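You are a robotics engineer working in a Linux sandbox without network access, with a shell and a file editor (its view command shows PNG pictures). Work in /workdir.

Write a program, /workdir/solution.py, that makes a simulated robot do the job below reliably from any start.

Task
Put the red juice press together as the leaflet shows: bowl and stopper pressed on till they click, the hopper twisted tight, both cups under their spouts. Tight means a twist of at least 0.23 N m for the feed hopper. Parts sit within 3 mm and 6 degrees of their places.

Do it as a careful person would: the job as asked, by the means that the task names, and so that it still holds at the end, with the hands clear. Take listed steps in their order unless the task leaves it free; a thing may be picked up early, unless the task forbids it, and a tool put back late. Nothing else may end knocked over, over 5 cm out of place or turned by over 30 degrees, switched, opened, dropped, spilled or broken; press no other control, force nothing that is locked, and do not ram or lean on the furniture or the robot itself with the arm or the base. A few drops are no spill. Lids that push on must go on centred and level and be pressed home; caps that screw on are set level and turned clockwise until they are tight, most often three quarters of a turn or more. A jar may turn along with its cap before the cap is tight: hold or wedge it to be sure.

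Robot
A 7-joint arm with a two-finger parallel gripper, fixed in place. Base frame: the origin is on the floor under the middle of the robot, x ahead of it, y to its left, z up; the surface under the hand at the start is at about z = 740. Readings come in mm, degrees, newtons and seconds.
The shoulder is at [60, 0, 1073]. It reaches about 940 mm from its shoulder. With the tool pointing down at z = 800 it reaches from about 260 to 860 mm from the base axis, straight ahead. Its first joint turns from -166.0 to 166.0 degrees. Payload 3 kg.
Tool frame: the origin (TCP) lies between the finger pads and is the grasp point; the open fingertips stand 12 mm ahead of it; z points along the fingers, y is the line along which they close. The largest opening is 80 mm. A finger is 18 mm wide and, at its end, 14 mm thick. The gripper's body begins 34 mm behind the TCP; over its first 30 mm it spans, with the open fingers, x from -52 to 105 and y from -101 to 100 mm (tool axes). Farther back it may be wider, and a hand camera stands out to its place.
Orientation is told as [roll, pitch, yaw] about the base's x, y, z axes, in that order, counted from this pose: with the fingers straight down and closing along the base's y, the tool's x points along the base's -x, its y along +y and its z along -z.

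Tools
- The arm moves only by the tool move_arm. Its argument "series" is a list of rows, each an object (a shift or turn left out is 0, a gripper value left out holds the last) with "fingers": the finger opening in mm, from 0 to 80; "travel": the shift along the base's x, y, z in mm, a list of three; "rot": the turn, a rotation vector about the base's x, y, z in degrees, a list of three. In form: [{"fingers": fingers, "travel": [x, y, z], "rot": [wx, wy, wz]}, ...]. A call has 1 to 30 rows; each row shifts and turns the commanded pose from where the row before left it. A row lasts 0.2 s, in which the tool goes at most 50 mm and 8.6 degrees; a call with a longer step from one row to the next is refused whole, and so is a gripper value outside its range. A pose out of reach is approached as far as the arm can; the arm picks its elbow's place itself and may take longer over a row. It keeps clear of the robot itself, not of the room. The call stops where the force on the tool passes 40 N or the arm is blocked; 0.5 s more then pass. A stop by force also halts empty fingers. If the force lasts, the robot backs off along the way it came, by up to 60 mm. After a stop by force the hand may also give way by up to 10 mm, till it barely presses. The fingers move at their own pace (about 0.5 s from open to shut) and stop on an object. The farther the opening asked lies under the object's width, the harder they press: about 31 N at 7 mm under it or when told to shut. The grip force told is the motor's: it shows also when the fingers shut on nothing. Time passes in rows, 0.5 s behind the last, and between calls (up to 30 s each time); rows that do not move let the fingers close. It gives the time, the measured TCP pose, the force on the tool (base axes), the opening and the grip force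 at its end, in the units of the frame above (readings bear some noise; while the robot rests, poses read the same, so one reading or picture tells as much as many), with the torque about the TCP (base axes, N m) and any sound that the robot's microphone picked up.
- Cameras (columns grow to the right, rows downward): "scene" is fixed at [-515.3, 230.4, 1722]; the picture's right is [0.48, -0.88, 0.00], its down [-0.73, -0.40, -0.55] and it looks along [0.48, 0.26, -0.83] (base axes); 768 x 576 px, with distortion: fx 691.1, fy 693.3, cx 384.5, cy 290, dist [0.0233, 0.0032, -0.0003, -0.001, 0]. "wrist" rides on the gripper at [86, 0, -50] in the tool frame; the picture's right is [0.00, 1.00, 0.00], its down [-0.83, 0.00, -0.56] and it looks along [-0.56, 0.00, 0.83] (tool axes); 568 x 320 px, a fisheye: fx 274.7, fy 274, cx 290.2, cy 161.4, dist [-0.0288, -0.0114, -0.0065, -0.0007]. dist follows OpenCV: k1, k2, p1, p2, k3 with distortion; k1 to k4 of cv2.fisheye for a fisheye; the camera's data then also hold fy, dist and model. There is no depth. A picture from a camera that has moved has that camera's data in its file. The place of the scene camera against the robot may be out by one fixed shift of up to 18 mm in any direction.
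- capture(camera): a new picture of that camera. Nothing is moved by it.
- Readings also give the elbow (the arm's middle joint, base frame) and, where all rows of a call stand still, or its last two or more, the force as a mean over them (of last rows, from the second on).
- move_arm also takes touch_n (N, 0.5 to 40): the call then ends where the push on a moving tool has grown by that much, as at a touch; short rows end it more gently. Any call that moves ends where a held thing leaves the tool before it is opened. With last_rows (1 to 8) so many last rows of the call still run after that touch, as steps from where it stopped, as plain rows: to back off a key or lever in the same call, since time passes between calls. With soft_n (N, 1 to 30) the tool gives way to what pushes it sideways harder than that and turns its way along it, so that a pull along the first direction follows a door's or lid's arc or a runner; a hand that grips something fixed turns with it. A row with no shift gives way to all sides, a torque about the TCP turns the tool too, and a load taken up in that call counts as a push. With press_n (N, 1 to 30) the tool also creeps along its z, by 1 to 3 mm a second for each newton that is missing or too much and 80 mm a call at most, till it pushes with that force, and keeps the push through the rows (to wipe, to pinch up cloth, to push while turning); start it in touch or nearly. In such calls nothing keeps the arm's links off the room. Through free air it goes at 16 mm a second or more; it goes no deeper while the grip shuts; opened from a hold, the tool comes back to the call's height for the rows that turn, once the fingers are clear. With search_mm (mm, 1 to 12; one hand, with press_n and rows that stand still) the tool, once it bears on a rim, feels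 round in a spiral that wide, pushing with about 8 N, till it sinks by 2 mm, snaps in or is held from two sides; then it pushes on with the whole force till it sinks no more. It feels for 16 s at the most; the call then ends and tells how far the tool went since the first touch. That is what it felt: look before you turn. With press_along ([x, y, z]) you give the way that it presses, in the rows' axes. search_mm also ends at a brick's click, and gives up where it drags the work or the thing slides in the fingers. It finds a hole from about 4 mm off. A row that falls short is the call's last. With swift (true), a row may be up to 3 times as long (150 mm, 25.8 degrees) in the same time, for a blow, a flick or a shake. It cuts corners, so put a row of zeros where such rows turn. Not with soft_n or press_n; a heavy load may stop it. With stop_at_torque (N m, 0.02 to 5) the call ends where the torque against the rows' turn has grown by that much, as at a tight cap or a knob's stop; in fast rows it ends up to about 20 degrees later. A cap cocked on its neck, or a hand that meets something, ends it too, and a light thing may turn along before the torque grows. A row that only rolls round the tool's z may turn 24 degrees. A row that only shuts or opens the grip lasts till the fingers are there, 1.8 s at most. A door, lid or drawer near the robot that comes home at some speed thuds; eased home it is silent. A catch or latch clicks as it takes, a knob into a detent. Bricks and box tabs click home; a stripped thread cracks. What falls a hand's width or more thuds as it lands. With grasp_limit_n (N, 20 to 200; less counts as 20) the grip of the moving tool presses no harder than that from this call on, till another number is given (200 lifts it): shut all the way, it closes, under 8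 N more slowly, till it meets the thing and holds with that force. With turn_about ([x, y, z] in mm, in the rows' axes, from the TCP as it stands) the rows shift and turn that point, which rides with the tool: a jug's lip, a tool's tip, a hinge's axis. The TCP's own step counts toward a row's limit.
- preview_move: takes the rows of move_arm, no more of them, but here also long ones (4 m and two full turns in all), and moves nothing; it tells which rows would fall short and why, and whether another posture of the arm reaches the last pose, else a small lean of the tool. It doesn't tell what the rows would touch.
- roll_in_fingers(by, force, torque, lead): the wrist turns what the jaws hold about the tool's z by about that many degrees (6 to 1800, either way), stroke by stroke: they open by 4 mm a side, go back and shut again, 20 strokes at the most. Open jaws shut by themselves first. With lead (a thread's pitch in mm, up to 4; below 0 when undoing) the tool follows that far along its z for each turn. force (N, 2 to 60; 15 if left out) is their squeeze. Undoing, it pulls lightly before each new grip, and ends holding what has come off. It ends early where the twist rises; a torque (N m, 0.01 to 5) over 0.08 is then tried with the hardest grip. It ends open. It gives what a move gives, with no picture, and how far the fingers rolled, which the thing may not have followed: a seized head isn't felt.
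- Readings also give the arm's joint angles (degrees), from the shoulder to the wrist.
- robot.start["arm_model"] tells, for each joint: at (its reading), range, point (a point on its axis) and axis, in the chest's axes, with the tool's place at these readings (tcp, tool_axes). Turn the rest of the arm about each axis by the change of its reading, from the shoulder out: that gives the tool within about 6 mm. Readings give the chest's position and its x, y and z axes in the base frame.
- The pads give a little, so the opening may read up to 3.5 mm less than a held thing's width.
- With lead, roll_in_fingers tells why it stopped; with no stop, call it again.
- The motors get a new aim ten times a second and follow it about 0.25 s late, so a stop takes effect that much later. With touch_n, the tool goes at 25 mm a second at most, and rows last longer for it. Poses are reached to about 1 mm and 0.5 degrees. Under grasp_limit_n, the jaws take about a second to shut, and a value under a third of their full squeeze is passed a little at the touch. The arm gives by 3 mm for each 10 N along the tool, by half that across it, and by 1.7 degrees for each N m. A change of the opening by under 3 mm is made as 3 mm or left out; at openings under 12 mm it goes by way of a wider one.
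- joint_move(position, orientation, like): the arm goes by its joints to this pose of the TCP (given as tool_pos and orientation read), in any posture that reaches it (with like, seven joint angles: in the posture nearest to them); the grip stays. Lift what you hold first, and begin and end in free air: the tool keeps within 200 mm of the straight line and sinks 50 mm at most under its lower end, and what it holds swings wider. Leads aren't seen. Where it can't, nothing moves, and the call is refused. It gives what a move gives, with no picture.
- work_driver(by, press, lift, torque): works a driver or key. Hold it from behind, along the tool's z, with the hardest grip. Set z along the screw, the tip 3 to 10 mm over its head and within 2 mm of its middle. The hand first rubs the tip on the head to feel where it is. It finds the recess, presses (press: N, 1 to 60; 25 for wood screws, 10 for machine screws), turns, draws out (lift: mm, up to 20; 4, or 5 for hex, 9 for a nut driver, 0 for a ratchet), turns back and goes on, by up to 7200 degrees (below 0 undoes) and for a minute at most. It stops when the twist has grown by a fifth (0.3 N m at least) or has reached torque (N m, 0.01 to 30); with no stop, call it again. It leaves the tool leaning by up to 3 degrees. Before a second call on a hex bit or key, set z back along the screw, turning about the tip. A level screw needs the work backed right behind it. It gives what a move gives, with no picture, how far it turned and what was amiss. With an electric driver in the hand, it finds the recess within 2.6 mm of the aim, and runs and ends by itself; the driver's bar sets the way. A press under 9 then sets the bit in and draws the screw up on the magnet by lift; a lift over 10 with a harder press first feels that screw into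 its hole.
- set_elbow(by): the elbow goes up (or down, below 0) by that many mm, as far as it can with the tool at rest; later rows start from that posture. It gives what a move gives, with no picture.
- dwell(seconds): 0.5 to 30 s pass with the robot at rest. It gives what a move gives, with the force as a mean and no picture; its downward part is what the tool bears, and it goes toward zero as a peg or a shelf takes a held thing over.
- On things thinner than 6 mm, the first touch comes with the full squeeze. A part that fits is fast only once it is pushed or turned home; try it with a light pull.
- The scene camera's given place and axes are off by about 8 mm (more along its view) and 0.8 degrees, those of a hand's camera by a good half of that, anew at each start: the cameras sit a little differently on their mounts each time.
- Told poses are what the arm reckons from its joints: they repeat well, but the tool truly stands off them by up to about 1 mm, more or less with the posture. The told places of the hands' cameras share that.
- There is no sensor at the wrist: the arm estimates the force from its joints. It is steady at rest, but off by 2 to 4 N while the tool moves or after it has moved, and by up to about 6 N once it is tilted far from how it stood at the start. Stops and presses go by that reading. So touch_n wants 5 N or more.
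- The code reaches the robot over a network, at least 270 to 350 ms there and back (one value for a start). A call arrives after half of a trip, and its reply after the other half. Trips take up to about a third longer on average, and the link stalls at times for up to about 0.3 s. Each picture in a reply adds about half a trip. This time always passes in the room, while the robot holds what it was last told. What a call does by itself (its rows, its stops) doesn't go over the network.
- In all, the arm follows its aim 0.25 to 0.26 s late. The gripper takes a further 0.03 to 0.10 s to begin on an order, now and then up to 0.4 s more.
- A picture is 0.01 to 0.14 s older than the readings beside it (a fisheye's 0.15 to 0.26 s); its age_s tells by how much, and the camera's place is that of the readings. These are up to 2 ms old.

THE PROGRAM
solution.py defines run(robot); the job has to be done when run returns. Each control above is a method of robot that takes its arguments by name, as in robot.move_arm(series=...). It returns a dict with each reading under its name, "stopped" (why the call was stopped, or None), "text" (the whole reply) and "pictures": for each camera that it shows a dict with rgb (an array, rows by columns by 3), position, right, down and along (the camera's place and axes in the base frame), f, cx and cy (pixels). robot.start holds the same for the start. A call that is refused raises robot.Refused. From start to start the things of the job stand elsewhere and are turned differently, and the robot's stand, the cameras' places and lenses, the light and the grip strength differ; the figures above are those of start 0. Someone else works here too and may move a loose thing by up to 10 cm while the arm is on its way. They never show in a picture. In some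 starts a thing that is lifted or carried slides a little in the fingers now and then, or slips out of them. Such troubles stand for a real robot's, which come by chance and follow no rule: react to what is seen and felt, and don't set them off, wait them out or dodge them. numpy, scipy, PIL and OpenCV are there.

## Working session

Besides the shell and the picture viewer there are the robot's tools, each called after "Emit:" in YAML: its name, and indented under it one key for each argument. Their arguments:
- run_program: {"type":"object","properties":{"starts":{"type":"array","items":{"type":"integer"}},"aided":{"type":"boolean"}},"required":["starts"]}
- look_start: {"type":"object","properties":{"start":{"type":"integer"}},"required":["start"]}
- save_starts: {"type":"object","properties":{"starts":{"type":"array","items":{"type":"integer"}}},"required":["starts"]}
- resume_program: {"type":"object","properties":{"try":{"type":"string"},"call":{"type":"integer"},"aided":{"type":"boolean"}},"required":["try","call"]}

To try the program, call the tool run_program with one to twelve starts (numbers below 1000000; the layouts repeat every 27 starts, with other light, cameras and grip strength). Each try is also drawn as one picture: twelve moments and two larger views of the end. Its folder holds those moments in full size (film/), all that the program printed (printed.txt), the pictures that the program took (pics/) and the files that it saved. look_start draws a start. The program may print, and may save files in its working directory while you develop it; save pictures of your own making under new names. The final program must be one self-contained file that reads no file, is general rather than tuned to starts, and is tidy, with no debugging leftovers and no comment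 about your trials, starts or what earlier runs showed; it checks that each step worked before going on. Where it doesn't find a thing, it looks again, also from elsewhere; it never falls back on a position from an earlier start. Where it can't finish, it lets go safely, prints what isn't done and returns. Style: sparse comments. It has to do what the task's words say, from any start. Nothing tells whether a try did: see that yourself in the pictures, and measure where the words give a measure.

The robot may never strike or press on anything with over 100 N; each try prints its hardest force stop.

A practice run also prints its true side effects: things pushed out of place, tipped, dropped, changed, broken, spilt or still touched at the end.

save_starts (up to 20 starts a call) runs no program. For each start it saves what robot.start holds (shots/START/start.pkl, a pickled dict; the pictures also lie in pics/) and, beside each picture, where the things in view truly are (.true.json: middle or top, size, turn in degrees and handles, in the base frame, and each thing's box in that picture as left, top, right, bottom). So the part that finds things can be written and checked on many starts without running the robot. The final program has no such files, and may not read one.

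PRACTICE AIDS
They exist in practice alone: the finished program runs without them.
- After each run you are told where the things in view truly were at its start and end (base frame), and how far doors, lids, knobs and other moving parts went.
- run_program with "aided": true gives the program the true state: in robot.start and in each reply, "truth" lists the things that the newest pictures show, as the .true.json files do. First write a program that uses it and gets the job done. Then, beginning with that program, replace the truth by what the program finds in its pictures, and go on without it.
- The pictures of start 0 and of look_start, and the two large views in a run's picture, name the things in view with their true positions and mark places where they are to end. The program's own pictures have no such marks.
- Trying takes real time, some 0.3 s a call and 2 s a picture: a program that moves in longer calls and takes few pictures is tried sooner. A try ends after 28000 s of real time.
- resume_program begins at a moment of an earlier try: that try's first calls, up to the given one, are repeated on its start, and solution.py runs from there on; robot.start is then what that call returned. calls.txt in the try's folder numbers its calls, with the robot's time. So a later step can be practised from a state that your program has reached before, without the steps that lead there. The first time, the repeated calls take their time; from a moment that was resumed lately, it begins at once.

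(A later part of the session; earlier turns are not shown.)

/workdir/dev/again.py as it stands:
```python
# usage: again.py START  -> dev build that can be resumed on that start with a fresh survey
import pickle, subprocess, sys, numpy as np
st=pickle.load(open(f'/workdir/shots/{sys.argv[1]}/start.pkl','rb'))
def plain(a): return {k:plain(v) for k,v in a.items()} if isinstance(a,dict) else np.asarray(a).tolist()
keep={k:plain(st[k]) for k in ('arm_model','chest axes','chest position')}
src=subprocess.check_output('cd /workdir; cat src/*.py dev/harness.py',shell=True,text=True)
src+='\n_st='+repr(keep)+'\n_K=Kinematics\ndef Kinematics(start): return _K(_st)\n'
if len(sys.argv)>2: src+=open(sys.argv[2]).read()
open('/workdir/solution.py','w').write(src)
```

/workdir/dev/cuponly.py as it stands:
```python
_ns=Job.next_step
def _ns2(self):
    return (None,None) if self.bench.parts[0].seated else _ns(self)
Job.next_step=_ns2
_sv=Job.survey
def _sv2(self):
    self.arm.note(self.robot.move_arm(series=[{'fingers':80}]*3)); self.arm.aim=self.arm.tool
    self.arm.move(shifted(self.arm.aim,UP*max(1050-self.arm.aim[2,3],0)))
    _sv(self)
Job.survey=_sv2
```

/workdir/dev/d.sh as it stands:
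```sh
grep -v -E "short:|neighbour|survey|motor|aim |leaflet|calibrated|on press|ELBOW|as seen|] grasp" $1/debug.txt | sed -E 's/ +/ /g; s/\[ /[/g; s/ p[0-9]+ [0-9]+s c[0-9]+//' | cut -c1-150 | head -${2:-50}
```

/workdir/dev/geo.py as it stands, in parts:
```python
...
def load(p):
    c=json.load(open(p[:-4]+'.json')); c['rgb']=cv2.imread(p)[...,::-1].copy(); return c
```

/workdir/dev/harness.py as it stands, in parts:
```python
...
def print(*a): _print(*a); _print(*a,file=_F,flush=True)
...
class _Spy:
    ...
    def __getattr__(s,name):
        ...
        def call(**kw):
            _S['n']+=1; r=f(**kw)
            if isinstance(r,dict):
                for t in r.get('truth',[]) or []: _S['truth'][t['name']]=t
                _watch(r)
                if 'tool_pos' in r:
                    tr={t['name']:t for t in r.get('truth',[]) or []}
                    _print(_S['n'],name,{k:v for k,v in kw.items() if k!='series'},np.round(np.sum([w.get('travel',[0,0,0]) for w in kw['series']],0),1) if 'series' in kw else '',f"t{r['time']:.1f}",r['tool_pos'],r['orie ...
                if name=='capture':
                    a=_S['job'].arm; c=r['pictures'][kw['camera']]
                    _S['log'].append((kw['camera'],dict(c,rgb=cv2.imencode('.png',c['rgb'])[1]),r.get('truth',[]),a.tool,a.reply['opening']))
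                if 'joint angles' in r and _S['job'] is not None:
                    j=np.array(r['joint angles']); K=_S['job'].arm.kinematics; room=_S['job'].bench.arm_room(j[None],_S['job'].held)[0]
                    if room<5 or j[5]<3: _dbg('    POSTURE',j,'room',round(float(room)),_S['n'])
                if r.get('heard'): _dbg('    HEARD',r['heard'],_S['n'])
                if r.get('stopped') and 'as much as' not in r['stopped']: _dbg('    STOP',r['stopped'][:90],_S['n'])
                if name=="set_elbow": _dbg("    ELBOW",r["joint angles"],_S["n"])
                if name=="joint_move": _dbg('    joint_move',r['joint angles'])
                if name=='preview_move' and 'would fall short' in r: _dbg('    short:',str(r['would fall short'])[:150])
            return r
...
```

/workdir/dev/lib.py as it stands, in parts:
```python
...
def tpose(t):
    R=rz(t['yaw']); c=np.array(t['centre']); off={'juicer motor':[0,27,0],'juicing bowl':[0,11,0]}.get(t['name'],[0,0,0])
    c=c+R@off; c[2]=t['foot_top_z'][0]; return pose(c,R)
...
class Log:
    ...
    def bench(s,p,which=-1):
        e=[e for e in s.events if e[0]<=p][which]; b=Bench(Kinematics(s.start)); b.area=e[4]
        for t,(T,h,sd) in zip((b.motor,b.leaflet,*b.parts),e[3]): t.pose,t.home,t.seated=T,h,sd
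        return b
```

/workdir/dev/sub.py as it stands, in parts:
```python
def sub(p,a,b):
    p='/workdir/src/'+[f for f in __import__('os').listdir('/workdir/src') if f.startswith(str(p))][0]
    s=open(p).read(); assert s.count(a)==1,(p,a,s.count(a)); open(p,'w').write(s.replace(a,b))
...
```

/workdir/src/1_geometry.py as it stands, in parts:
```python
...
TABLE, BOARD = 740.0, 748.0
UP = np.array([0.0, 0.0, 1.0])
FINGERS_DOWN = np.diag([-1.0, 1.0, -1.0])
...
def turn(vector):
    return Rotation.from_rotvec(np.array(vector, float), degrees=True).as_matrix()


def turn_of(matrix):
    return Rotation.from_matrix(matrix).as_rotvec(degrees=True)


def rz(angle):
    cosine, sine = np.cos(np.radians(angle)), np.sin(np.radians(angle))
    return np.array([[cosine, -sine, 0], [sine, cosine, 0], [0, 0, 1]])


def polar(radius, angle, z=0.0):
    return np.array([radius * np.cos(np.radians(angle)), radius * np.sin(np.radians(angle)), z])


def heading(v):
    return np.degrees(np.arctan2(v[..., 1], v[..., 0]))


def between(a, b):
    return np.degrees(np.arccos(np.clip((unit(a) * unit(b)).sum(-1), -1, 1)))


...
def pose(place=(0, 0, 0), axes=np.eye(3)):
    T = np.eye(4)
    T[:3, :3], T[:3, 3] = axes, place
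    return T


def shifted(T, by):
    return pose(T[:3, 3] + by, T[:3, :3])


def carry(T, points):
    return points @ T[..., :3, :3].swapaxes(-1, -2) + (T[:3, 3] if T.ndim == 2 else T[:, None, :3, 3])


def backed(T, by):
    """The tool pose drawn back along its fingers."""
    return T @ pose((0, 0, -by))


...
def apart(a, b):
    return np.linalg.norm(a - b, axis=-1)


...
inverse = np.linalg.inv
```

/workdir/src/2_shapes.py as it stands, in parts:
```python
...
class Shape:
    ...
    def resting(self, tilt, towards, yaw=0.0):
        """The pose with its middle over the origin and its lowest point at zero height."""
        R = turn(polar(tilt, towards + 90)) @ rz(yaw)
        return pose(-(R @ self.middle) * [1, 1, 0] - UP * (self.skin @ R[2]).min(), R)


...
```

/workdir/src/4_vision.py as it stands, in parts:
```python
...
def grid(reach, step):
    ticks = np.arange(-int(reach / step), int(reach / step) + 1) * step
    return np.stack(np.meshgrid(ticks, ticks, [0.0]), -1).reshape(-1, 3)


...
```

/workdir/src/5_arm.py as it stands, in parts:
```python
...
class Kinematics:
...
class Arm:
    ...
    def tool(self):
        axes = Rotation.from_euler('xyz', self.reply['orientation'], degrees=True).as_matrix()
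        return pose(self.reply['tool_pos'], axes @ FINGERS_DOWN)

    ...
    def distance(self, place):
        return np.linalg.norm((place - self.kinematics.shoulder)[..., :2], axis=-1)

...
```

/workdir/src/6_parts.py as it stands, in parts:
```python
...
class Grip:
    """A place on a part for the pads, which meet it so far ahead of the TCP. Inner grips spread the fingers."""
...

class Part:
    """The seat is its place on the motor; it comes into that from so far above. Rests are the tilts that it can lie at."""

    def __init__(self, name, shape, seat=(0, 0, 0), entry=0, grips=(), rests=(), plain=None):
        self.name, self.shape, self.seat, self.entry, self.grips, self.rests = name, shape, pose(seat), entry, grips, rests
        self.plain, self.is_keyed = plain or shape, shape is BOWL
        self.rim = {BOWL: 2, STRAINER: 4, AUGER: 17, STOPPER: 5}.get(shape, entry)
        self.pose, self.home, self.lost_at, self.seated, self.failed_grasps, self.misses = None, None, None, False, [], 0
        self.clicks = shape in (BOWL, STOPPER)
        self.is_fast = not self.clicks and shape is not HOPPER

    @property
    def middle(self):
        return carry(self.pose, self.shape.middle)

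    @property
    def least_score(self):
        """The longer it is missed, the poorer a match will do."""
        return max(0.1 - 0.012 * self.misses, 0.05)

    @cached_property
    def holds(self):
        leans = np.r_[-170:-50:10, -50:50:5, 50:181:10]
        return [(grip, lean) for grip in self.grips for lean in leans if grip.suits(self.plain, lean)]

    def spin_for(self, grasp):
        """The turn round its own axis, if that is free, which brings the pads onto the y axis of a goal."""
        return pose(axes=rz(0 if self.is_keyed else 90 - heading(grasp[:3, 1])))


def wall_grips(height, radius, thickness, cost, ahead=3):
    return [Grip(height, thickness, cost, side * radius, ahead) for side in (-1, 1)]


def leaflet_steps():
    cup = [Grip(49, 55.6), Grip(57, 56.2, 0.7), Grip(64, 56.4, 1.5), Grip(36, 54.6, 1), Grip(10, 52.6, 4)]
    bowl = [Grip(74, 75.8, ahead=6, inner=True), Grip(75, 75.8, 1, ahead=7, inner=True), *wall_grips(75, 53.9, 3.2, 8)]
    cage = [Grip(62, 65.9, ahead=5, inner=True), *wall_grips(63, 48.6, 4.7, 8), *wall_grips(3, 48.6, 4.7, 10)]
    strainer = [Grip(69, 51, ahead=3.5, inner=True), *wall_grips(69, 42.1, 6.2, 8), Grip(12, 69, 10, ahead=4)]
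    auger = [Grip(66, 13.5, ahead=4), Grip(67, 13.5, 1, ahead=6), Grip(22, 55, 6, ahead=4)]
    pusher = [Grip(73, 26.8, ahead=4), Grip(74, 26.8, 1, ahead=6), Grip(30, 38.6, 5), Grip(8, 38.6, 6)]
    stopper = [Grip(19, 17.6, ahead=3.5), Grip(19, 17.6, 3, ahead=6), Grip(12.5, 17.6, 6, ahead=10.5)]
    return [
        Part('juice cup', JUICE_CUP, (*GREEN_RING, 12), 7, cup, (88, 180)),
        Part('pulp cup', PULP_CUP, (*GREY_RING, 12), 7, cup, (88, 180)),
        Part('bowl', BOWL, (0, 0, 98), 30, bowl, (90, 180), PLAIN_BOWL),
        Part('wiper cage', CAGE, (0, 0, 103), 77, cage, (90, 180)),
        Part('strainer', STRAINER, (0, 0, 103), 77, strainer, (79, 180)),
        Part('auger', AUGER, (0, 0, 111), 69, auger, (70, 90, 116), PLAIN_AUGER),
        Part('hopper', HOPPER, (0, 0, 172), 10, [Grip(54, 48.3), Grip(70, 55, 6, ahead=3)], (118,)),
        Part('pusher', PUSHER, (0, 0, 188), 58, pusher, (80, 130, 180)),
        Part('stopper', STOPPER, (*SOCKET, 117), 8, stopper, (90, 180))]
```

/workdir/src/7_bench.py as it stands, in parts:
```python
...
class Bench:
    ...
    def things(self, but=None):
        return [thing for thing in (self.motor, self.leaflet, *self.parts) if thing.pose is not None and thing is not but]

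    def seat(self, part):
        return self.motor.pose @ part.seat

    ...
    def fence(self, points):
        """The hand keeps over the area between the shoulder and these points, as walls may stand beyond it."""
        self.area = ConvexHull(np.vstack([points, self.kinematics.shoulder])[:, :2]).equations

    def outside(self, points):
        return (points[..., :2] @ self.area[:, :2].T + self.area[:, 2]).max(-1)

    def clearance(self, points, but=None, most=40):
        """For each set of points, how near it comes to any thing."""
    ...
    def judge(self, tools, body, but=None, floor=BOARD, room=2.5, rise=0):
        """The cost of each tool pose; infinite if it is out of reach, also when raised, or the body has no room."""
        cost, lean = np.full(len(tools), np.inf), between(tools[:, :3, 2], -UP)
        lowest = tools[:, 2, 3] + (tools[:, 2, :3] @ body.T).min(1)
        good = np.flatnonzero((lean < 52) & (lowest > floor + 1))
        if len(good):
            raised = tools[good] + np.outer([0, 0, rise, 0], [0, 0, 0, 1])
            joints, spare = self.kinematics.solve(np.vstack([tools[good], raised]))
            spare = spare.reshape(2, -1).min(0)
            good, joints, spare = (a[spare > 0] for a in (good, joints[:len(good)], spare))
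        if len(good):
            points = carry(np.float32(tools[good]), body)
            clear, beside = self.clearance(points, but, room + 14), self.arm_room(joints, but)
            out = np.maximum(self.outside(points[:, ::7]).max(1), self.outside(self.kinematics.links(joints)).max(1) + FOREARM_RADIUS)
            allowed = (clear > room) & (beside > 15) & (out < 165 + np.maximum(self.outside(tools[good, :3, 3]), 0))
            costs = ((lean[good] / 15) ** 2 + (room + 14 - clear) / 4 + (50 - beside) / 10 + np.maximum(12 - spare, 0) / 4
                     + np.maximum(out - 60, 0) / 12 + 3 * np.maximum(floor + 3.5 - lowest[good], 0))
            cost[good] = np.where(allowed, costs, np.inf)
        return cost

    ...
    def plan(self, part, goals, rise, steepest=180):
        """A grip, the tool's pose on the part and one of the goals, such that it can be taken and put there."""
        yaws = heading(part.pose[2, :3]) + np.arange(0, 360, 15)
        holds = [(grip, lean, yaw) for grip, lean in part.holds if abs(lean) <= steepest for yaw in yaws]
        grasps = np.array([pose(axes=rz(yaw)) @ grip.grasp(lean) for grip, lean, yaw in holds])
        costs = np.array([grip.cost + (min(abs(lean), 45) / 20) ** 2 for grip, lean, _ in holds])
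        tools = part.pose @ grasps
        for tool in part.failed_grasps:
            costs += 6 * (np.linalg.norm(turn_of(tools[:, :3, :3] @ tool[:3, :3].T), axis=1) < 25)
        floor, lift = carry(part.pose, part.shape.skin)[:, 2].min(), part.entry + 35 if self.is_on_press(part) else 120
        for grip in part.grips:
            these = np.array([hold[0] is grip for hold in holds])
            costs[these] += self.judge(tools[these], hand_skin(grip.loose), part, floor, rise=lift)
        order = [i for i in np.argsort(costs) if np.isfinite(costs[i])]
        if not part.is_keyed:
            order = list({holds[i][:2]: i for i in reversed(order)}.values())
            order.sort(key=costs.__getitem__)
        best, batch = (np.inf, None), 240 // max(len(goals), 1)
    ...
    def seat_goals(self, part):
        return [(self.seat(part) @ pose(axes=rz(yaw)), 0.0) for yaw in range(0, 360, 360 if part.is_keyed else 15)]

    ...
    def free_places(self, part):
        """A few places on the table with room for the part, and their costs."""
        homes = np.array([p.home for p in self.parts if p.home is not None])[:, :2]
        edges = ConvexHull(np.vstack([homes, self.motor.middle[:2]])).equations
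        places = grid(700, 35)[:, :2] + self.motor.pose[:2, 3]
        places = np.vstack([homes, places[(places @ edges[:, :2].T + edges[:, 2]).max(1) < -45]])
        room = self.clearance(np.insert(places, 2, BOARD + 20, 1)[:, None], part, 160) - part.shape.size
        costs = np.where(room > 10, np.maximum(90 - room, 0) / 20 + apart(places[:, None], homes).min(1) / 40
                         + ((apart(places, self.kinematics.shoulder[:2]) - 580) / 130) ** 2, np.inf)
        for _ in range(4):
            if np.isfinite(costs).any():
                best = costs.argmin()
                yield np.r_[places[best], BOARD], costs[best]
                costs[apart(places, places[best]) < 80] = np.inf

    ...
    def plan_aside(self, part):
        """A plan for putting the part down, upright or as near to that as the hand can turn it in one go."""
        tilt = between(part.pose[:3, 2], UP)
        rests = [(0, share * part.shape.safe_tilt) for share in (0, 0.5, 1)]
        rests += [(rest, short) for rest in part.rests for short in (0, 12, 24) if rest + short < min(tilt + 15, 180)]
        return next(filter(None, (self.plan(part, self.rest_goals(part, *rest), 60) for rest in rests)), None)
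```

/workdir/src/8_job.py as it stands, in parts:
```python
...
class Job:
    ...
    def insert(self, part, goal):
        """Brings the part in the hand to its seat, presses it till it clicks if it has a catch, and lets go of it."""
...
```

View /workdir/runs/086_start335/pics/250_wrist.png

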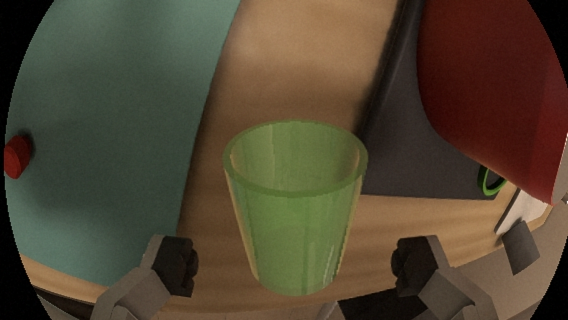

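View /workdir/runs/086_start335/pics/270_wrist.png

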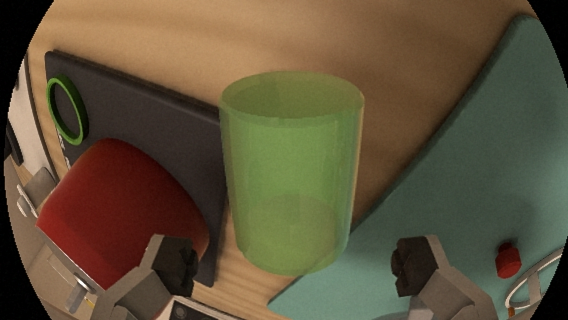

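```bash
cd /workdir; cat runs/083_start341/printed.txt; wc -l runs/083_start341/calls.txt; ls runs/083_start341/pics | grep png | tail -45 | tr '\n' ' '; ls -d runs/*start314 runs/*start17 runs/*start44 runs/*start71 runs/*start98 runs/*start125 runs/*start152 2>/dev/null; python3 - <<'E'
import json,glob
for f in glob.glob('/workdir/shots/341/pics/*scene.true.json'):
    t=json.load(open(f))
    for x in (t if isinstance(t,list) else t.get('things',t)): print(x.get('name'),x.get('centre'),x.get('yaw'),x.get('tilt'))
E
```

```text
juice cup: it slides in the fingers
stopper: the grasp did not take
stopper: the grasp did not take
stopper: the grasp did not take
The juice press is assembled.
1096 runs/083_start341/calls.txt
795_wrist.png 797_wrist.png 799_wrist.png 826_wrist.png 829_wrist.png 832_wrist.png 836_wrist.png 841_wrist.png 847_wrist.png 855_wrist.png 858_wrist.png 861_wrist.png 864_wrist.png 867_wrist.png 870_wrist.png 873_wrist.png 877_wrist.png 881_wrist.png 884_wrist.png 890_wrist.png 900_wrist.png 903_wrist.png 906_wrist.png 909_wrist.png 912_wrist.png 916_wrist.png 920_wrist.png 925_wrist.png 933_wrist.png 936_wrist.png 939_wrist.png 943_wrist.png 946_wrist.png 950_wrist.png 954_wrist.png 959_wrist.png 967_wrist.png 970_wrist.png 973_wrist.png 976_wrist.png 980_wrist.png 984_wrist.png 988_wrist.png 994_wrist.png 999_wrist.png runs/016_start44
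runs/035_start71
runs/039_start71
runs/040_start71
runs/041_start71
runs/042_start98
runs/067_start152
runs/070_start314
juicer motor [476.0, -371.0, 804.0] 136.0 0
juice cup [514.0, -168.0, 784.0] -49.0 0
pulp cup [222.0, -373.0, 781.0] -57.0 14
wiper cage [727.0, -10.0, 781.0] 174.0 8
strainer basket [151.0, -651.0, 785.0] -157.0 0
auger [264.0, -476.0, 784.0] -3.0 0
pusher [400.0, -587.0, 788.0] -71.0 0
juicing bowl [816.0, -209.0, 789.0] -122.0 0
feed hopper [330.0, -757.0, 785.0] 27.0 0
spout stopper [668.0, -377.0, 751.0] -163.0 180
teal draining board [689.0, -173.0, 744.0] -128.0 0
```

View /workdir/runs/083_start341/film.png

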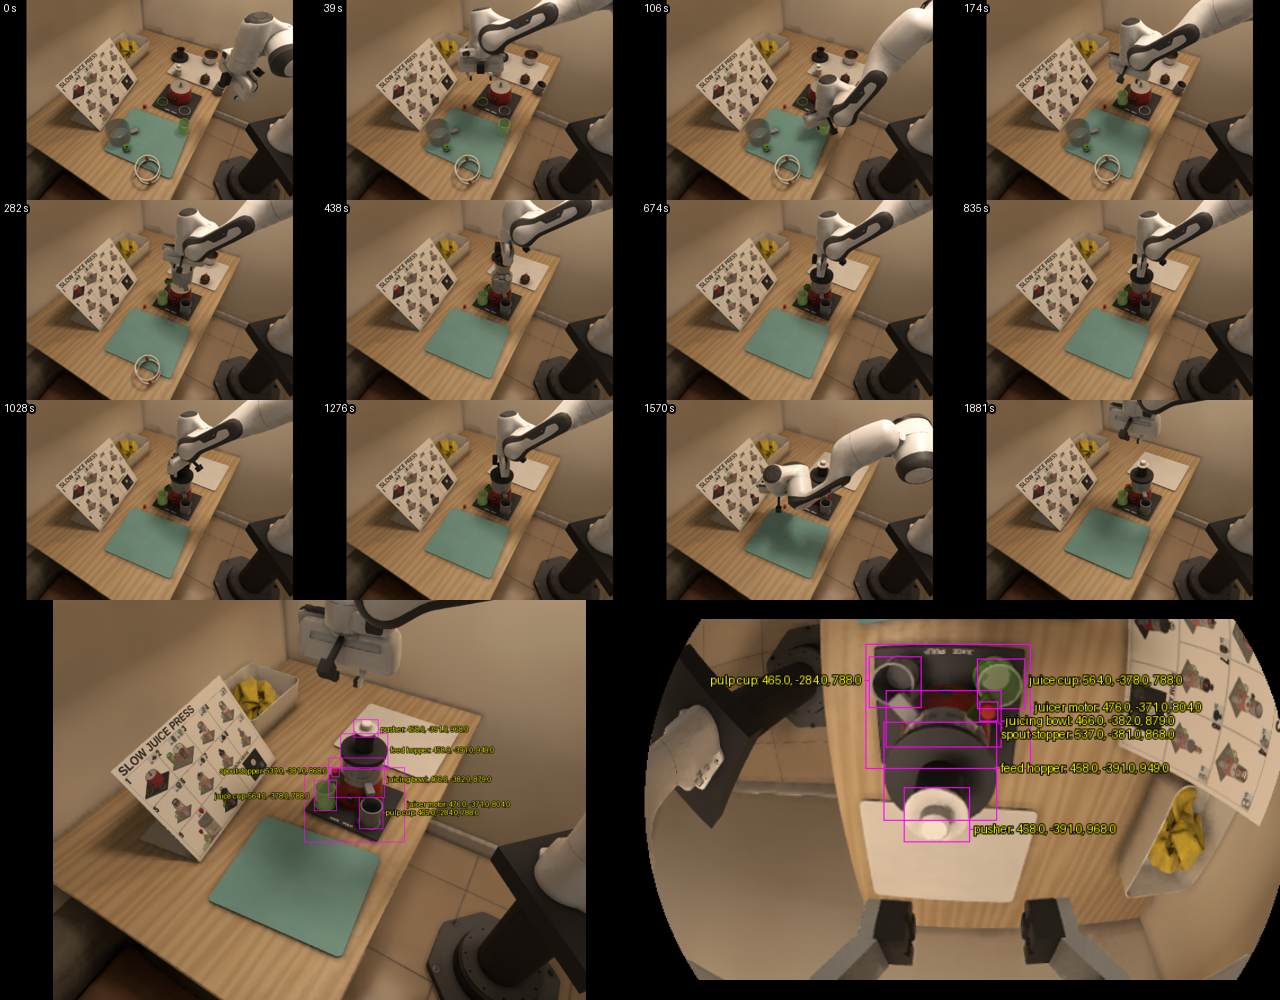

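```bash
cd /workdir; cat dev/sub.py; python3 - <<'E'
exec(open('/workdir/dev/sub.py').read())
sub(7,"""                     + np.maximum(out - 60, 0) / 12 + 3 * np.maximum(floor + 3.5 - lowest[good], 0))""",
"""                     + np.maximum(out - 60, 0) / 12 + 3 * np.maximum(floor + 3.5 - lowest[good], 0) + np.maximum(BOARD + 2 - lowest[good], 0))""")
sub(7,"""            costs += 6 * (np.linalg.norm(turn_of(tools[:, :3, :3] @ tool[:3, :3].T), axis=1) < 25)
""","""            costs += 8 * ((between(tools[:, :3, 2], tool[:3, 2]) < 12) & (np.abs(tools[:, :3, 1] @ tool[:3, 1]) > 0.9))
""")
sub(6,"""Grip(36, 54.6, 1), Grip(10, 52.6, 4)]""","""Grip(36, 54.6, 1), Grip(10, 52.6, 4), *wall_grips(64, 26.9, 3.3, 10)]""")
E
awk 'NR>=440 && NR<=830' runs/083_start341/calls.txt | awk '{printf "%s:%s:%s ", $1,$2,$4} END{print ""}' | sed 's/move_arm/m/g; s/preview_move/p/g; s/capture/C/g' | fold -w 220
```

```text
def sub(p,a,b):
    p='/workdir/src/'+[f for f in __import__('os').listdir('/workdir/src') if f.startswith(str(p))][0]
    s=open(p).read(); assert s.count(a)==1,(p,a,s.count(a)); open(p,'w').write(s.replace(a,b))
def between_(p,a,b,new):
    p='/workdir/src/'+[f for f in __import__('os').listdir('/workdir/src') if f.startswith(str(p))][0]
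    s=open(p).read(); i=s.index(a); j=s.index(b,i) if b else len(s); open(p,'w').write(s[:i]+new+s[j:])
440:742.6:m 441:743.8:m 442:745.0:m 443:746.2:m 444:747.5:m 445:748.5:m 446:755.3:m 447:761.1:m 448:762.2:m 449:763.4:m 450:765.4:m 451:765.9:p 452:769.1:m 453:769.4:C 454:770.0:p 455:773.1:m 456:773.5:C 457:774.0:p 458:
777.2:m 459:777.5:C 460:778.1:p 461:781.5:m 462:781.8:C 463:784.0:m 464:784.4:p 465:785.4:m 466:792.2:m 467:792.6:C 468:793.8:m 469:796.5:m 470:796.9:C 471:798.0:m 472:798.4:C 473:801.3:m 474:802.5:m 475:803.7:m 476:804.
9:m 477:806.1:m 478:807.6:m 479:809.1:m 480:810.6:m 481:811.6:m 482:813.3:m 483:814.3:m 484:820.3:m 485:827.1:m 486:834.7:m 487:835.7:m 488:837.3:m 489:839.3:m 490:839.8:p 491:840.8:m 492:844.6:m 493:844.9:C 494:845.5:p 
495:848.7:m 496:849.0:C 497:849.6:p 498:852.8:m 499:853.1:C 500:853.7:p 501:856.9:m 502:857.2:C 503:859.4:m 504:859.8:p 505:865.6:m 506:867.4:m 507:867.7:C 508:868.9:m 509:871.7:m 510:872.0:C 511:875.2:m 512:876.4:m 513:
877.6:m 514:878.6:m 515:879.6:m 516:880.8:m 517:882.3:m 518:883.8:m 519:885.3:m 520:886.3:m 521:888.0:m 522:889.0:m 523:890.2:m 524:891.4:m 525:892.6:m 526:893.8:m 527:895.0:m 528:896.2:m 529:897.4:m 530:898.6:m 531:899.
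6:m 532:902.8:m 533:904.0:m 534:905.2:m 535:906.4:m 536:907.6:m 537:914.4:m 538:920.2:m 539:921.6:m 540:922.6:m 541:924.2:m 542:926.2:m 543:926.7:p 544:930.3:m 545:930.6:C 546:931.2:p 547:934.4:m 548:934.7:C 549:935.3:p 
550:938.6:m 551:938.9:C 552:939.4:p 553:942.6:m 554:942.9:C 555:945.1:m 556:945.6:p 557:952.4:m 558:954.2:m 559:954.5:C 560:955.7:m 561:958.5:m 562:958.8:C 563:960.0:m 564:960.3:C 565:961.5:m 566:961.8:C 567:963.0:m 568:
965.7:m 569:966.9:m 570:968.1:m 571:969.3:m 572:970.3:m 573:971.5:m 574:973.0:m 575:974.5:m 576:976.0:m 577:977.0:m 578:978.2:m 579:984.2:m 580:985.2:m 581:986.9:m 582:988.9:m 583:989.4:p 584:993.4:m 585:995.2:m 586:995.
5:C 587:996.1:p 588:999.3:m 589:999.6:C 590:1000.2:p 591:1003.4:m 592:1003.7:C 593:1004.3:p 594:1007.5:m 595:1007.8:C 596:1010.0:m 597:1010.5:p 598:1016.2:m 599:1018.0:m 600:1018.3:C 601:1019.5:m 602:1022.3:m 603:1022.6:
C 604:1025.6:m 605:1026.8:m 606:1028.0:m 607:1029.0:m 608:1030.2:m 609:1031.2:m 610:1032.2:m 611:1033.7:m 612:1034.7:m 613:1036.4:m 614:1037.4:m 615:1038.6:m 616:1039.8:m 617:1041.0:m 618:1042.2:m 619:1043.4:m 620:1044.6
:m 621:1045.8:m 622:1046.8:m 623:1049.6:m 624:1050.8:m 625:1052.0:m 626:1053.2:m 627:1054.4:m 628:1055.4:m 629:1062.2:m 630:1063.6:m 631:1065.2:m 632:1067.2:m 633:1067.8:p 634:1071.8:m 635:1072.1:C 636:1072.7:p 637:1075.
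9:m 638:1076.2:C 639:1076.8:p 640:1080.0:m 641:1080.3:C 642:1080.9:p 643:1084.1:m 644:1084.4:C 645:1086.7:m 646:1087.1:p 647:1093.9:m 648:1095.8:m 649:1096.1:C 650:1097.3:m 651:1100.1:m 652:1100.4:C 653:1101.6:m 654:1101
.9:C 655:1104.9:m 656:1106.1:m 657:1107.3:m 658:1108.5:m 659:1109.5:m 660:1110.7:m 661:1112.2:m 662:1113.7:m 663:1114.7:m 664:1115.7:m 665:1116.9:m 666:1122.9:m 667:1123.9:m 668:1125.5:m 669:1127.5:m 670:1128.0:p 671:113
2.0:m 672:1132.3:C 673:1132.9:p 674:1136.1:m 675:1136.4:C 676:1137.0:p 677:1140.2:m 678:1140.5:C 679:1141.0:p 680:1144.2:m 681:1144.5:C 682:1146.7:m 683:1147.1:p 684:1152.9:m 685:1154.7:m 686:1155.0:C 687:1156.2:m 688:11
59.0:m 689:1159.3:C 690:1162.5:m 691:1163.7:m 692:1164.9:m 693:1165.9:m 694:1167.1:m 695:1168.6:m 696:1170.1:m 697:1171.6:m 698:1172.6:m 699:1174.3:m 700:1175.5:m 701:1176.7:m 702:1177.9:m 703:1179.1:m 704:1180.3:m 705:1
181.5:m 706:1182.8:m 707:1183.8:m 708:1186.4:m 709:1187.6:m 710:1188.8:m 711:1190.3:m 712:1197.1:m 713:1202.9:m 714:1204.3:m 715:1205.3:m 716:1206.5:m 717:1208.5:m 718:1209.0:p 719:1212.2:m 720:1212.5:C 721:1213.1:p 722:
1216.3:m 723:1216.6:C 724:1217.2:p 725:1220.4:m 726:1220.7:C 727:1221.2:p 728:1224.4:m 729:1224.7:C 730:1226.9:m 731:1227.3:p 732:1234.1:m 733:1235.9:m 734:1236.2:C 735:1237.5:m 736:1240.2:m 737:1240.5:C 738:1241.7:m 739
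:1242.0:C 740:1243.2:m 741:1243.5:C 742:1244.7:m 743:1247.2:m 744:1248.4:m 745:1249.6:m 746:1250.8:m 747:1251.8:m 748:1253.0:m 749:1254.5:m 750:1256.0:m 751:1257.5:m 752:1258.5:m 753:1260.2:m 754:1261.3:m 755:1267.3:m 75
6:1276.5:m 757:1285.3:m 758:1288.5:m 759:1289.9:m 760:1291.1:m 761:1293.1:m 762:1293.6:p 763:1294.6:m 764:1298.4:m 765:1300.1:set_elbow 766:1303.0:m 767:1303.3:C 768:1303.9:p 769:1307.1:m 770:1307.4:C 771:1308.0:p 772:13
11.2:m 773:1311.5:C 774:1315.8:m 775:1316.2:p 776:1321.0:m 777:1321.3:C 778:1322.7:m 779:1325.1:m 780:1326.8:m 781:1327.8:m 782:1328.1:C 783:1329.9:m 784:1330.4:p 785:1332.0:m 786:1338.8:m 787:1341.8:m 788:1342.1:C 789:1
343.7:m 790:1349.9:m 791:1351.1:m 792:1352.7:m 793:1353.2:p 794:1355.4:m 795:1355.7:C 796:1356.2:p 797:1359.4:m 798:1359.7:C 799:1360.3:p 800:1366.1:m 801:1366.4:C 802:1367.8:p 803:1369.0:m 804:1369.3:C 805:1369.9:p 806:
1373.1:m 807:1373.4:C 808:1374.0:p 809:1377.2:m 810:1377.5:C 811:1378.0:p 812:1381.2:m 813:1381.6:C 814:1383.2:p 815:1385.2:m 816:1387.0:m 817:1387.3:C 818:1387.9:p 819:1391.9:m 820:1393.5:set_elbow 821:1393.8:C 822:1394
.4:p 823:1396.8:m 824:1397.1:C 825:1401.7:m 826:1402.1:p 827:1403.1:m 828:1408.9:m 829:1413.3:m 830:1413.6:C 
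```

```bash
cd /workdir; python3 dev/again.py 343 dev/cuponly.py
```

```text
(no output)
```

Emit:
resume_program:
  try: "083_start343"
  call: 112
  aided: true

```text
start 343: the program ran to its end; ended at 526 s after 200 calls; force stops 0; side effects: none; picture: runs/088_start343/film.png
truly, at the start (base frame, mm): juicer motor middle [426.0, 535.0, 804.0], turned -37.0 degrees; juice cup middle [69.0, 563.0, 784.0], turned 127.0 degrees; pulp cup middle [377.0, 235.0, 782.0], turned 7.0 degrees; wiper cage middle [4.0, 736.0, 781.0], turned -67.0 degrees; strainer basket middle [619.0, 185.0, 785.0], turned 121.0 degrees; auger middle [519.0, 347.0, 784.0], turned 88.0 degrees; pusher middle [622.0, 423.0, 788.0], turned 95.0 degrees; juicing bowl middle [258.0, 692.0, 789.0], turned 137.0 degrees; feed hopper middle [724.0, 278.0, 785.0], turned 44.0 degrees; spout stopper middle [170.0, 643.0, 759.0], turned -13.0 degrees
truly, at the end (base frame, mm): juicer motor middle [370.0, 489.0, 804.0], turned -37.0 degrees; juice cup middle [63.0, 678.0, 775.0], turned -26.0 degrees; pulp cup middle [377.0, 235.0, 782.0], turned 7.0 degrees; wiper cage middle [4.0, 736.0, 781.0], turned -67.0 degrees; strainer basket middle [619.0, 185.0, 785.0], turned 121.0 degrees; juicing bowl middle [258.0, 693.0, 789.0], turned 137.0 degrees; feed hopper middle [724.0, 278.0, 785.0], turned 44.0 degrees; spout stopper middle [179.0, 677.0, 759.0], turned -21.0 degrees; teal draining board middle [170.0, 686.0, 744.0], turned -45.0 degrees
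juice cup: the hand cannot take it where it is
juice cup: the hand cannot take it where it is
juice cup: the hand cannot take it where it is
juice cup: the hand cannot take it where it is
juice cup: the hand cannot take it where it is
juice cup: the hand cannot take it where it is
juice cup: the hand cannot take it where it is
juice cup: the hand cannot take it where it is
juice cup: the hand cannot take it where it is
juice cup: the hand cannot take it where it is
juice cup: the hand cannot take it where it is
juice cup: the hand cannot take it where it is
juice cup: the hand cannot take it where it is
juice cup: the hand cannot take it where it is
juice cup: the hand cannot take it where it is
juice cup: the hand cannot take it where it is
juice cup: the hand cannot take it where it is
Not done: juice cup, pulp cup, bowl, wiper cage, strainer, auger, hopper, pusher, stopper
```

```bash
cd /workdir; sh dev/d.sh runs/088_start343 8; ls runs/088_start343/pics | grep png | tail -4; cat dev/t40.py | head -40
```

```text
 [55] locate juice cup <[48.1 645.2 772.7] [-81.4 32.1 -2.3] err[-0.9 0.4 -0.7] tilt 87/88> 0.21
juice cup: the hand cannot take it where it is
 [64] locate juice cup <[47.8 645.2 772.9] [-81.3 32.4 -2.5] err[-1. 0.3 -0.6] tilt 88/88> 0.21
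juice cup: the hand cannot take it where it is
 [73] locate juice cup <[47.8 645.2 772.4] [-81.3 32.3 -2.4] err[-1.1 0.3 -1. ] tilt 87/88> 0.21
juice cup: the hand cannot take it where it is
 [82] locate juice cup <[47.9 645.4 772.1] [-81.3 32.2 -2.4] err[-0.9 0.5 -1.3] tilt 87/88> 0.22
juice cup: the hand cannot take it where it is
343_wrist.png
347_wrist.png
350_wrist.png
353_wrist.png
exec(open('/workdir/dev/lib.py').read())
import re
K=Kinematics(Log('065_start135').start)
MAST=np.array([-140,160])
for f in sorted(glob.glob('runs/06*_start*/trace.txt')):
    rows=[]
    for l in open(f):
        m=re.match(r'(\d+) (\w+) .*? t[\d.]+ (\[.*?\]) (\[.*?\]) F .* J (\[.*?\])',l)
        if m: rows.append((int(m[1]),eval(m[3]),eval(m[4]),eval(m[5])))
    if not rows: continue
    J=np.array([r[3] for r in rows],float); T=np.array([pose(r[1],Rotation.from_euler('xyz',r[2],degrees=True).as_matrix()@FINGERS_DOWN) for r in rows])
    d=apart(K.links(J)[...,:2],MAST); Ju=K.solve(T)[0]; du=apart(K.links(Ju)[...,:2],MAST)
    if du.min()<190:
        print(f); last=None
        for r,a,b,ju in zip(rows,d,du,Ju):
            if b.min()<190 and (last is None or abs(b.min()-last)>8):
                print('  ',r[0],r[1],r[3],'actual',a.min().round(),a.argmin(),'elbow-up',b.min().round(),b.argmin(),ju.round()); last=b.min()
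```

View /workdir/runs/088_start343/pics/350_wrist.png

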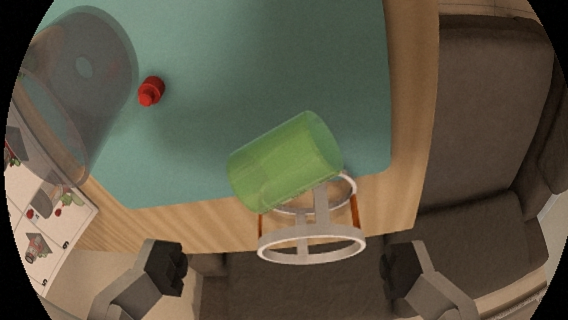

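```bash
cd /workdir; cat dev/lib.py; grep -l "plan_aside\|\.plan(" dev/t*.py
```

```text
import glob,pickle,sys,time,os
_src=''.join(open(f).read() for f in sorted(glob.glob('/workdir/src/*.py')))
exec(compile(_src,'solution','exec'))
def debug(*a): pass
np.set_printoptions(suppress=True,precision=2,linewidth=200)
NAMES={'juicer motor':MOTOR,'juice cup':JUICE_CUP,'pulp cup':PULP_CUP,'juicing bowl':BOWL,'wiper cage':CAGE,'strainer basket':STRAINER,'auger':AUGER,'feed hopper':HOPPER,'pusher':PUSHER,'spout stopper':STOPPER,'juicer leaflet':LEAFLET}
def tpose(t):
    R=rz(t['yaw']); c=np.array(t['centre']); off={'juicer motor':[0,27,0],'juicing bowl':[0,11,0]}.get(t['name'],[0,0,0])
    c=c+R@off; c[2]=t['foot_top_z'][0]; return pose(c,R)
def loadlog(f,mount=None):
    log,st=pickle.load(open(f,'rb')); mount=np.zeros(6) if mount is None else mount; truth={}
    for l in log: truth.update({t['name']:t for t in l[2]})
    return [(l[0],View(l[1],mount,l[3],l[4])) for l in log if l[1]['model']=='fisheye'],truth,mount,st
def draw(v,items,k=2,gain=1.3):
    im=np.clip(v.lens['rgb'][...,::-1]*gain*(0.6+0.4*v.free[...,None]),0,255).astype(np.uint8); im=cv2.resize(im,None,fx=k,fy=k,interpolation=cv2.INTER_CUBIC)
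    for sh,T,*col in items:
        p,_=sh.outline(carry(inverse(T),v.place))
        for u in v.project(carry(T,p)): cv2.circle(im,tuple(int(a) for a in np.round(((u+.5)*k-.5)*8)),6,col[0] if col else (255,0,255),-1,cv2.LINE_AA,3)
    return np.ascontiguousarray(im[::-1,::-1])
def sheet(ims,cols,out='/workdir/dev/a.png'):
    ims=list(ims)
    while len(ims)%cols: ims.append(ims[0]*0)
    cv2.imwrite(out,np.vstack([np.hstack(ims[i:i+cols]) for i in range(0,len(ims),cols)]))

class Log:
    def __init__(s,run):
        s.log,s.events,s.mount,s.start=pickle.load(open(f'/workdir/runs/{run}/log2.pkl','rb'))
    def view(s,p):
        l=s.log[p-1]; return View(dict(l[1],rgb=cv2.imdecode(l[1]['rgb'],1)),s.mount,l[3],l[4])
    def truth(s,p):
        t={}
        for l in s.log[:p]: t.update({x['name']:x for x in l[2]})
        return t
    def bench(s,p,which=-1):
        e=[e for e in s.events if e[0]<=p][which]; b=Bench(Kinematics(s.start)); b.area=e[4]
        for t,(T,h,sd) in zip((b.motor,b.leaflet,*b.parts),e[3]): t.pose,t.home,t.seated=T,h,sd
        return b
dev/t20.py
dev/t24.py
dev/t25.py
```

```bash
cd /workdir; cat > dev/t41.py <<'E'
exec(open('/workdir/dev/lib.py').read())
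L=Log('088_start343'); L.start=pickle.load(open('shots/343/start.pkl','rb'))
b=L.bench(10**6); cup=b.parts[0]
for g in cup.grips: print(g.height,g.radius,[l for h,l in cup.holds if h is g])
t=time.time(); print('aside',b.plan_aside(cup),time.time()-t)
for other in b.parts[1:]:
    if other.pose is None: print(other.name,'none'); continue
    T=other.pose; other.pose=None
    print(other.name,round(apart(carry(T,other.shape.middle),cup.middle)),b.plan_aside(cup) is not None); other.pose=T
cage=b.parts[3]; p=b.plan_aside(cage); print(p and (p[0].height,p[2][:3,3]))
E
python3 dev/t41.py
```

```text
49 0.0 [np.int64(-100), np.int64(-90), np.int64(-80), np.int64(-25), np.int64(-20), np.int64(-15), np.int64(-10), np.int64(-5), np.int64(0), np.int64(5), np.int64(10), np.int64(15), np.int64(20), np.int64(25), np.int64(80), np.int64(90), np.int64(100)]
57 0.0 [np.int64(-100), np.int64(-90), np.int64(-80), np.int64(-60), np.int64(-50), np.int64(-45), np.int64(-40), np.int64(-35), np.int64(-30), np.int64(-25), np.int64(-20), np.int64(-15), np.int64(-10), np.int64(-5), np.int64(0), np.int64(5), np.int64(10), np.int64(15), np.int64(20), np.int64(25), np.int64(30), np.int64(35), np.int64(40), np.int64(45), np.int64(50), np.int64(60), np.int64(80), np.int64(90), np.int64(100)]
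64 0.0 [np.int64(-100), np.int64(-90), np.int64(-80), np.int64(-70), np.int64(-60), np.int64(-50), np.int64(-45), np.int64(-40), np.int64(-35), np.int64(-30), np.int64(-25), np.int64(-20), np.int64(-15), np.int64(-10), np.int64(-5), np.int64(0), np.int64(5), np.int64(10), np.int64(15), np.int64(20), np.int64(25), np.int64(30), np.int64(35), np.int64(40), np.int64(45), np.int64(50), np.int64(60), np.int64(70), np.int64(80), np.int64(90), np.int64(100)]
36 0.0 [np.int64(-100), np.int64(-90), np.int64(90), np.int64(100)]
10 0.0 [np.int64(-170), np.int64(-160), np.int64(-150), np.int64(-140), np.int64(-130), np.int64(-120), np.int64(-110), np.int64(-100), np.int64(-90), np.int64(-80), np.int64(80), np.int64(90), np.int64(100), np.int64(110), np.int64(120), np.int64(130), np.int64(140), np.int64(150), np.int64(160), np.int64(170), np.int64(180)]
64 -26.9 [np.int64(-25), np.int64(-20), np.int64(-15), np.int64(-10), np.int64(-5), np.int64(0), np.int64(5), np.int64(10), np.int64(15), np.int64(20), np.int64(25)]
64 26.9 [np.int64(-25), np.int64(-20), np.int64(-15), np.int64(-10), np.int64(-5), np.int64(0), np.int64(5), np.int64(10), np.int64(15), np.int64(20), np.int64(25)]
aside None 1.3970904350280762
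pulp cup 543 False
bowl 187 False
wiper cage 84 True
strainer 741 False
auger 563 False
hopper 772 False
pusher 615 False
stopper 118 False
None
```

```bash
cd /workdir; python3 - <<'E'
exec(open('/workdir/dev/sub.py').read())
sub(6,"""Grip(36, 54.6, 1), Grip(10, 52.6, 4), *wall_grips(64, 26.9, 3.3, 10)]""","""Grip(36, 54.6, 1), Grip(10, 52.6, 4)]""")
E
grep -E "survey|neighbour" runs/088_start343/debug.txt | cut -c1-170 | head -16; cat > dev/t41.py <<'E'
exec(open('/workdir/dev/lib.py').read())
L=Log('088_start343'); L.start=pickle.load(open('shots/343/start.pkl','rb'))
b=L.bench(10**6); cup=b.parts[0]; cage=b.parts[3]
print(cage.pose, between(cage.pose[:3,2],UP), cage.middle)
print(list(b.free_places(cage)))
print('seat',b.plan(cage,b.seat_goals(cage),117,35) is not None)
E
python3 dev/t41.py
```

```text
  [46 p15 248s c11] survey juice cup <[ 59.8 666.7 746.8] [-10.7 -11.1   0. ] err[-10.1  -4.7   6.5] tilt 15/88> 0.06
  [46 p15 248s c13] survey bowl <[248.8 684.3 747.7] [  0.   -0.  137.1] err[-1.7 -0.7 -0.3] tilt 0/0 yaw 0.1> 0.25
  [46 p15 248s c14] survey strainer <[617.1 186.9 746.5] [-0. -0.  0.] err[-1.9  1.9 -1.5] tilt 0/0> 0.54
  [46 p15 248s c16] survey auger <[517.6 348.2 747.5] [  0.   -0.  -60.7] err[-1.4  1.2 -0.5] tilt 0/0> 0.23
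  [46 p15 248s c16] survey hopper <[722.4 278.9 746.8] [-0. -0.  0.] err[-1.6  0.9 -1.2] tilt 0/0> 0.54
  [46 p15 248s c16] survey stopper <[178.1 677.6 740.2] [ 0. -0.  0.] err[-0.9  0.6 -7.8] tilt 0/180> 0.48
  [46 p15 248s c17] survey pulp cup <[385.  243.8 746.1] [ 13.7 -13.9  -0. ] err[-0.6  0.3 -2. ] tilt 20/19> 0.41
  [46 p15 248s c18] survey wiper cage <[  4.8 733.2 746.7] [-5.2 -4.7 -0. ] err[-1.9  0.3 -0.5] tilt 7/8> 0.22
  [46 p15 248s c19] survey pusher <[621.5 423.4 747.2] [-0.  0.  0.] err[-0.5  0.4 -0.8] tilt 0/0> 0.45
  [46 p15 248s c27] survey juice cup <[ 46.7 645.7 773.1] [-80.9  32.   -2.4] err[-2.2  0.8  0. ] tilt 87/88> 0.17
[[  1.     0.    -0.08   4.83]
 [  0.     1.     0.09 733.2 ]
 [  0.08  -0.09   0.99 746.71]
 [  0.     0.     0.     1.  ]] 6.997422042591473 [  2.05 736.27 780.46]
[]
seat True
```

```bash
cd /workdir; cat > dev/t42.py <<'E'
exec(open('/workdir/dev/lib.py').read())
import json
OWN={'juice cup':'juice cup','pulp cup':'pulp cup','bowl':'juicing bowl','wiper cage':'wiper cage','strainer':'strainer basket','auger':'auger','hopper':'feed hopper','pusher':'pusher','stopper':'spout stopper'}
for s in range(27):
    st=pickle.load(open(f'shots/{s}/start.pkl','rb')); t=json.load(open(glob.glob(f'shots/{s}/pics/*scene.true.json')[0]))
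    t={x['name']:x for x in (t if isinstance(t,list) else t['things'])}
    b=Bench(Kinematics(st)); 
    if 'juicer motor' not in t: continue
    b.motor.pose=tpose(t['juicer motor'])
    for p in b.parts:
        if OWN[p.name] in t: p.pose=tpose(t[OWN[p.name]]); p.home=p.middle
    homes=np.array([p.home for p in b.parts if p.home is not None])[:,:2]
    edges=ConvexHull(np.vstack([homes,b.motor.middle[:2]])).equations
    places=grid(700,35)[:,:2]+b.motor.pose[:2,3]; e=(places@edges[:,:2].T+edges[:,2]).max(1)
    room=b.clearance(np.insert(places,2,BOARD+20,1)[:,None],None,160)
    print(s,len(homes),[int(room[e<m].max()) for m in (-45,-25,-10,0,20)],[int((room[e<m]>72).sum()) for m in (-45,-25,-10,0,20)])
print({p.name:round(p.shape.size) for p in b.parts})
E
python3 dev/t42.py
```

```text
0 9 [77, 77, 77, 77, 90] [2, 2, 2, 4, 18]
1 9 [95, 103, 103, 126, 126] [12, 16, 19, 21, 26]
2 9 [96, 96, 117, 117, 140] [13, 20, 23, 25, 30]
3 9 [104, 126, 145, 147, 160] [19, 27, 30, 34, 40]
4 9 [78, 82, 98, 98, 122] [2, 7, 11, 13, 19]
5 9 [73, 73, 89, 89, 96] [1, 1, 5, 8, 13]
6 9 [88, 88, 88, 88, 91] [7, 7, 8, 8, 15]
7 9 [100, 100, 108, 108, 129] [12, 12, 25, 25, 32]
8 9 [90, 90, 109, 109, 132] [5, 5, 9, 10, 17]
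9 9 [96, 96, 96, 98, 121] [8, 9, 15, 17, 23]
10 9 [84, 84, 99, 99, 122] [7, 10, 15, 16, 23]
11 9 [82, 82, 82, 82, 96] [3, 4, 7, 8, 16]
12 9 [91, 91, 97, 100, 122] [6, 9, 12, 14, 18]
13 9 [89, 89, 89, 96, 99] [4, 5, 7, 9, 11]
14 9 [71, 71, 71, 71, 78] [0, 0, 0, 0, 1]
15 9 [87, 93, 93, 93, 93] [1, 2, 2, 4, 11]
16 9 [94, 94, 98, 98, 122] [7, 11, 15, 15, 19]
17 9 [97, 97, 97, 97, 97] [11, 12, 12, 13, 16]
18 9 [95, 107, 113, 113, 113] [8, 11, 15, 15, 21]
19 9 [99, 99, 120, 120, 137] [7, 13, 18, 18, 24]
20 9 [87, 99, 108, 121, 140] [11, 18, 23, 27, 33]
21 9 [117, 133, 133, 156, 156] [13, 16, 19, 22, 27]
22 9 [91, 91, 91, 91, 91] [7, 7, 7, 8, 9]
23 9 [91, 99, 99, 110, 115] [3, 8, 12, 16, 21]
24 9 [82, 82, 82, 82, 82] [2, 2, 2, 2, 7]
25 9 [88, 94, 94, 115, 135] [11, 16, 17, 24, 31]
26 9 [76, 76, 76, 76, 76] [3, 4, 4, 4, 4]
{'juice cup': 46, 'pulp cup': 46, 'bowl': 101, 'wiper cage': 61, 'strainer': 58, 'auger': 43, 'hopper': 70, 'pusher': 44, 'stopper': 13}
```

```bash
cd /workdir; python3 - <<'E'
exec(open('/workdir/dev/sub.py').read())
sub(6,'''

class Part:''','''

class EndGrip(Grip):
    """Takes a lying part by its two ends, as when it has rolled against something."""

    def grasp(self, lean):
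        return backed(pose(UP * self.height, turn([lean, 0, 0]) @ FINGERS_DOWN), self.ahead)

    def suits(self, shape, lean):
        return abs(lean) == 90


class Part:''')
sub(6,"""Grip(36, 54.6, 1), Grip(10, 52.6, 4)]""","""Grip(36, 54.6, 1), Grip(10, 52.6, 4), EndGrip(36, 72, 12, ahead=22)]""")
sub(6,'''        """The turn round its own axis, if that is free, which brings the pads onto the y axis of a goal."""
        return pose(axes=rz(0 if self.is_keyed else 90 - heading(grasp[:3, 1])))''',
'''        """The turn round its own axis, if that is free, which brings the hand into the xz plane of a goal."""
        across = grasp[:3, 1] if abs(grasp[2, 1]) < 0.7 else grasp[:3, 0]
        return pose(axes=rz(0 if self.is_keyed else 90 - heading(across)))''')
sub(7,"max(1) < -45]])","max(1) < -30]])")
E
cat > dev/t43.py <<'E'
exec(open('/workdir/dev/lib.py').read())
import json
from multiprocessing import Pool
OWN={'juice cup':'juice cup','pulp cup':'pulp cup','bowl':'juicing bowl','wiper cage':'wiper cage','strainer':'strainer basket','auger':'auger','hopper':'feed hopper','pusher':'pusher','stopper':'spout stopper'}
which=int(sys.argv[1])
def one(s):
    st=pickle.load(open(f'shots/{s}/start.pkl','rb')); t=json.load(open(glob.glob(f'shots/{s}/pics/*scene.true.json')[0]))
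    t={x['name']:x for x in (t if isinstance(t,list) else t['things'])}
    b=Bench(Kinematics(st)); b.motor.pose=tpose(t['juicer motor']); rng=np.random.default_rng(s)
    for i,p in enumerate(b.parts):
        p.pose=tpose(t[OWN[p.name]]); p.home=p.middle
        if i<which: p.pose=b.seat(p); p.seated=True
    place=b.motor.pose[:3,3]; b.fence([p.home for p in b.parts]+[place+polar(110,a) for a in range(0,360,45)])
    part=b.parts[which]; out=[]
    while len(out)<4:
        a=part.home+(b.seat(part)[:3,3]-part.home)*rng.uniform(); a=np.r_[a[:2]+rng.normal(size=2)*30,BOARD]; h=rng.uniform(0,360)
        T=shifted(part.shape.resting(part.rests[0],h),a)
        gap=lambda T: b.clearance((carry(T,part.shape.skin)+UP*6)[None],part)[0]
        if gap(T)<2: continue
        d=polar(2,h+90); touch=False
        for k in range(rng.integers(10,70)):
            if gap(shifted(T,d))<0.5: touch=True; break
            T=shifted(T,d)
        part.pose=T
        if b.outside(part.middle[None])[0]>40: continue
        p=b.plan(part,b.seat_goals(part),part.entry+40,35); kind='seat'
        if p is None:
            p=b.plan_aside(part)
            kind='NONE' if p is None else 'end' if isinstance(p[0],EndGrip) else 'up' if p[2][2,2]>0.8 else 'lying'
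        near=min(b.things(part),key=lambda o:o.shape.distance(carry(inverse(o.pose),carry(T,part.shape.skin)+UP*6)).min())
        out.append((touch,kind,near.name,s,part.middle.round().tolist(),round(h)))
    return out
with Pool(os.cpu_count()) as P: res=sum(P.map(one,range(27)),[])
print(sorted(Counter(r[:2] for r in res).items()))
for r in res:
    if r[1]=='NONE': print(r)
E
nproc; time OMP_NUM_THREADS=1 python3 dev/t43.py 0
```

```text
2
[((False, 'NONE'), 1), ((False, 'end'), 2), ((False, 'lying'), 32), ((False, 'up'), 48), ((True, 'end'), 4), ((True, 'lying'), 18), ((True, 'up'), 3)]
(False, 'NONE', 'bowl', 2, [433.0, 805.0, 776.0], 348)
real	0m49.289s
user	1m34.319s
sys	0m0.100s
```

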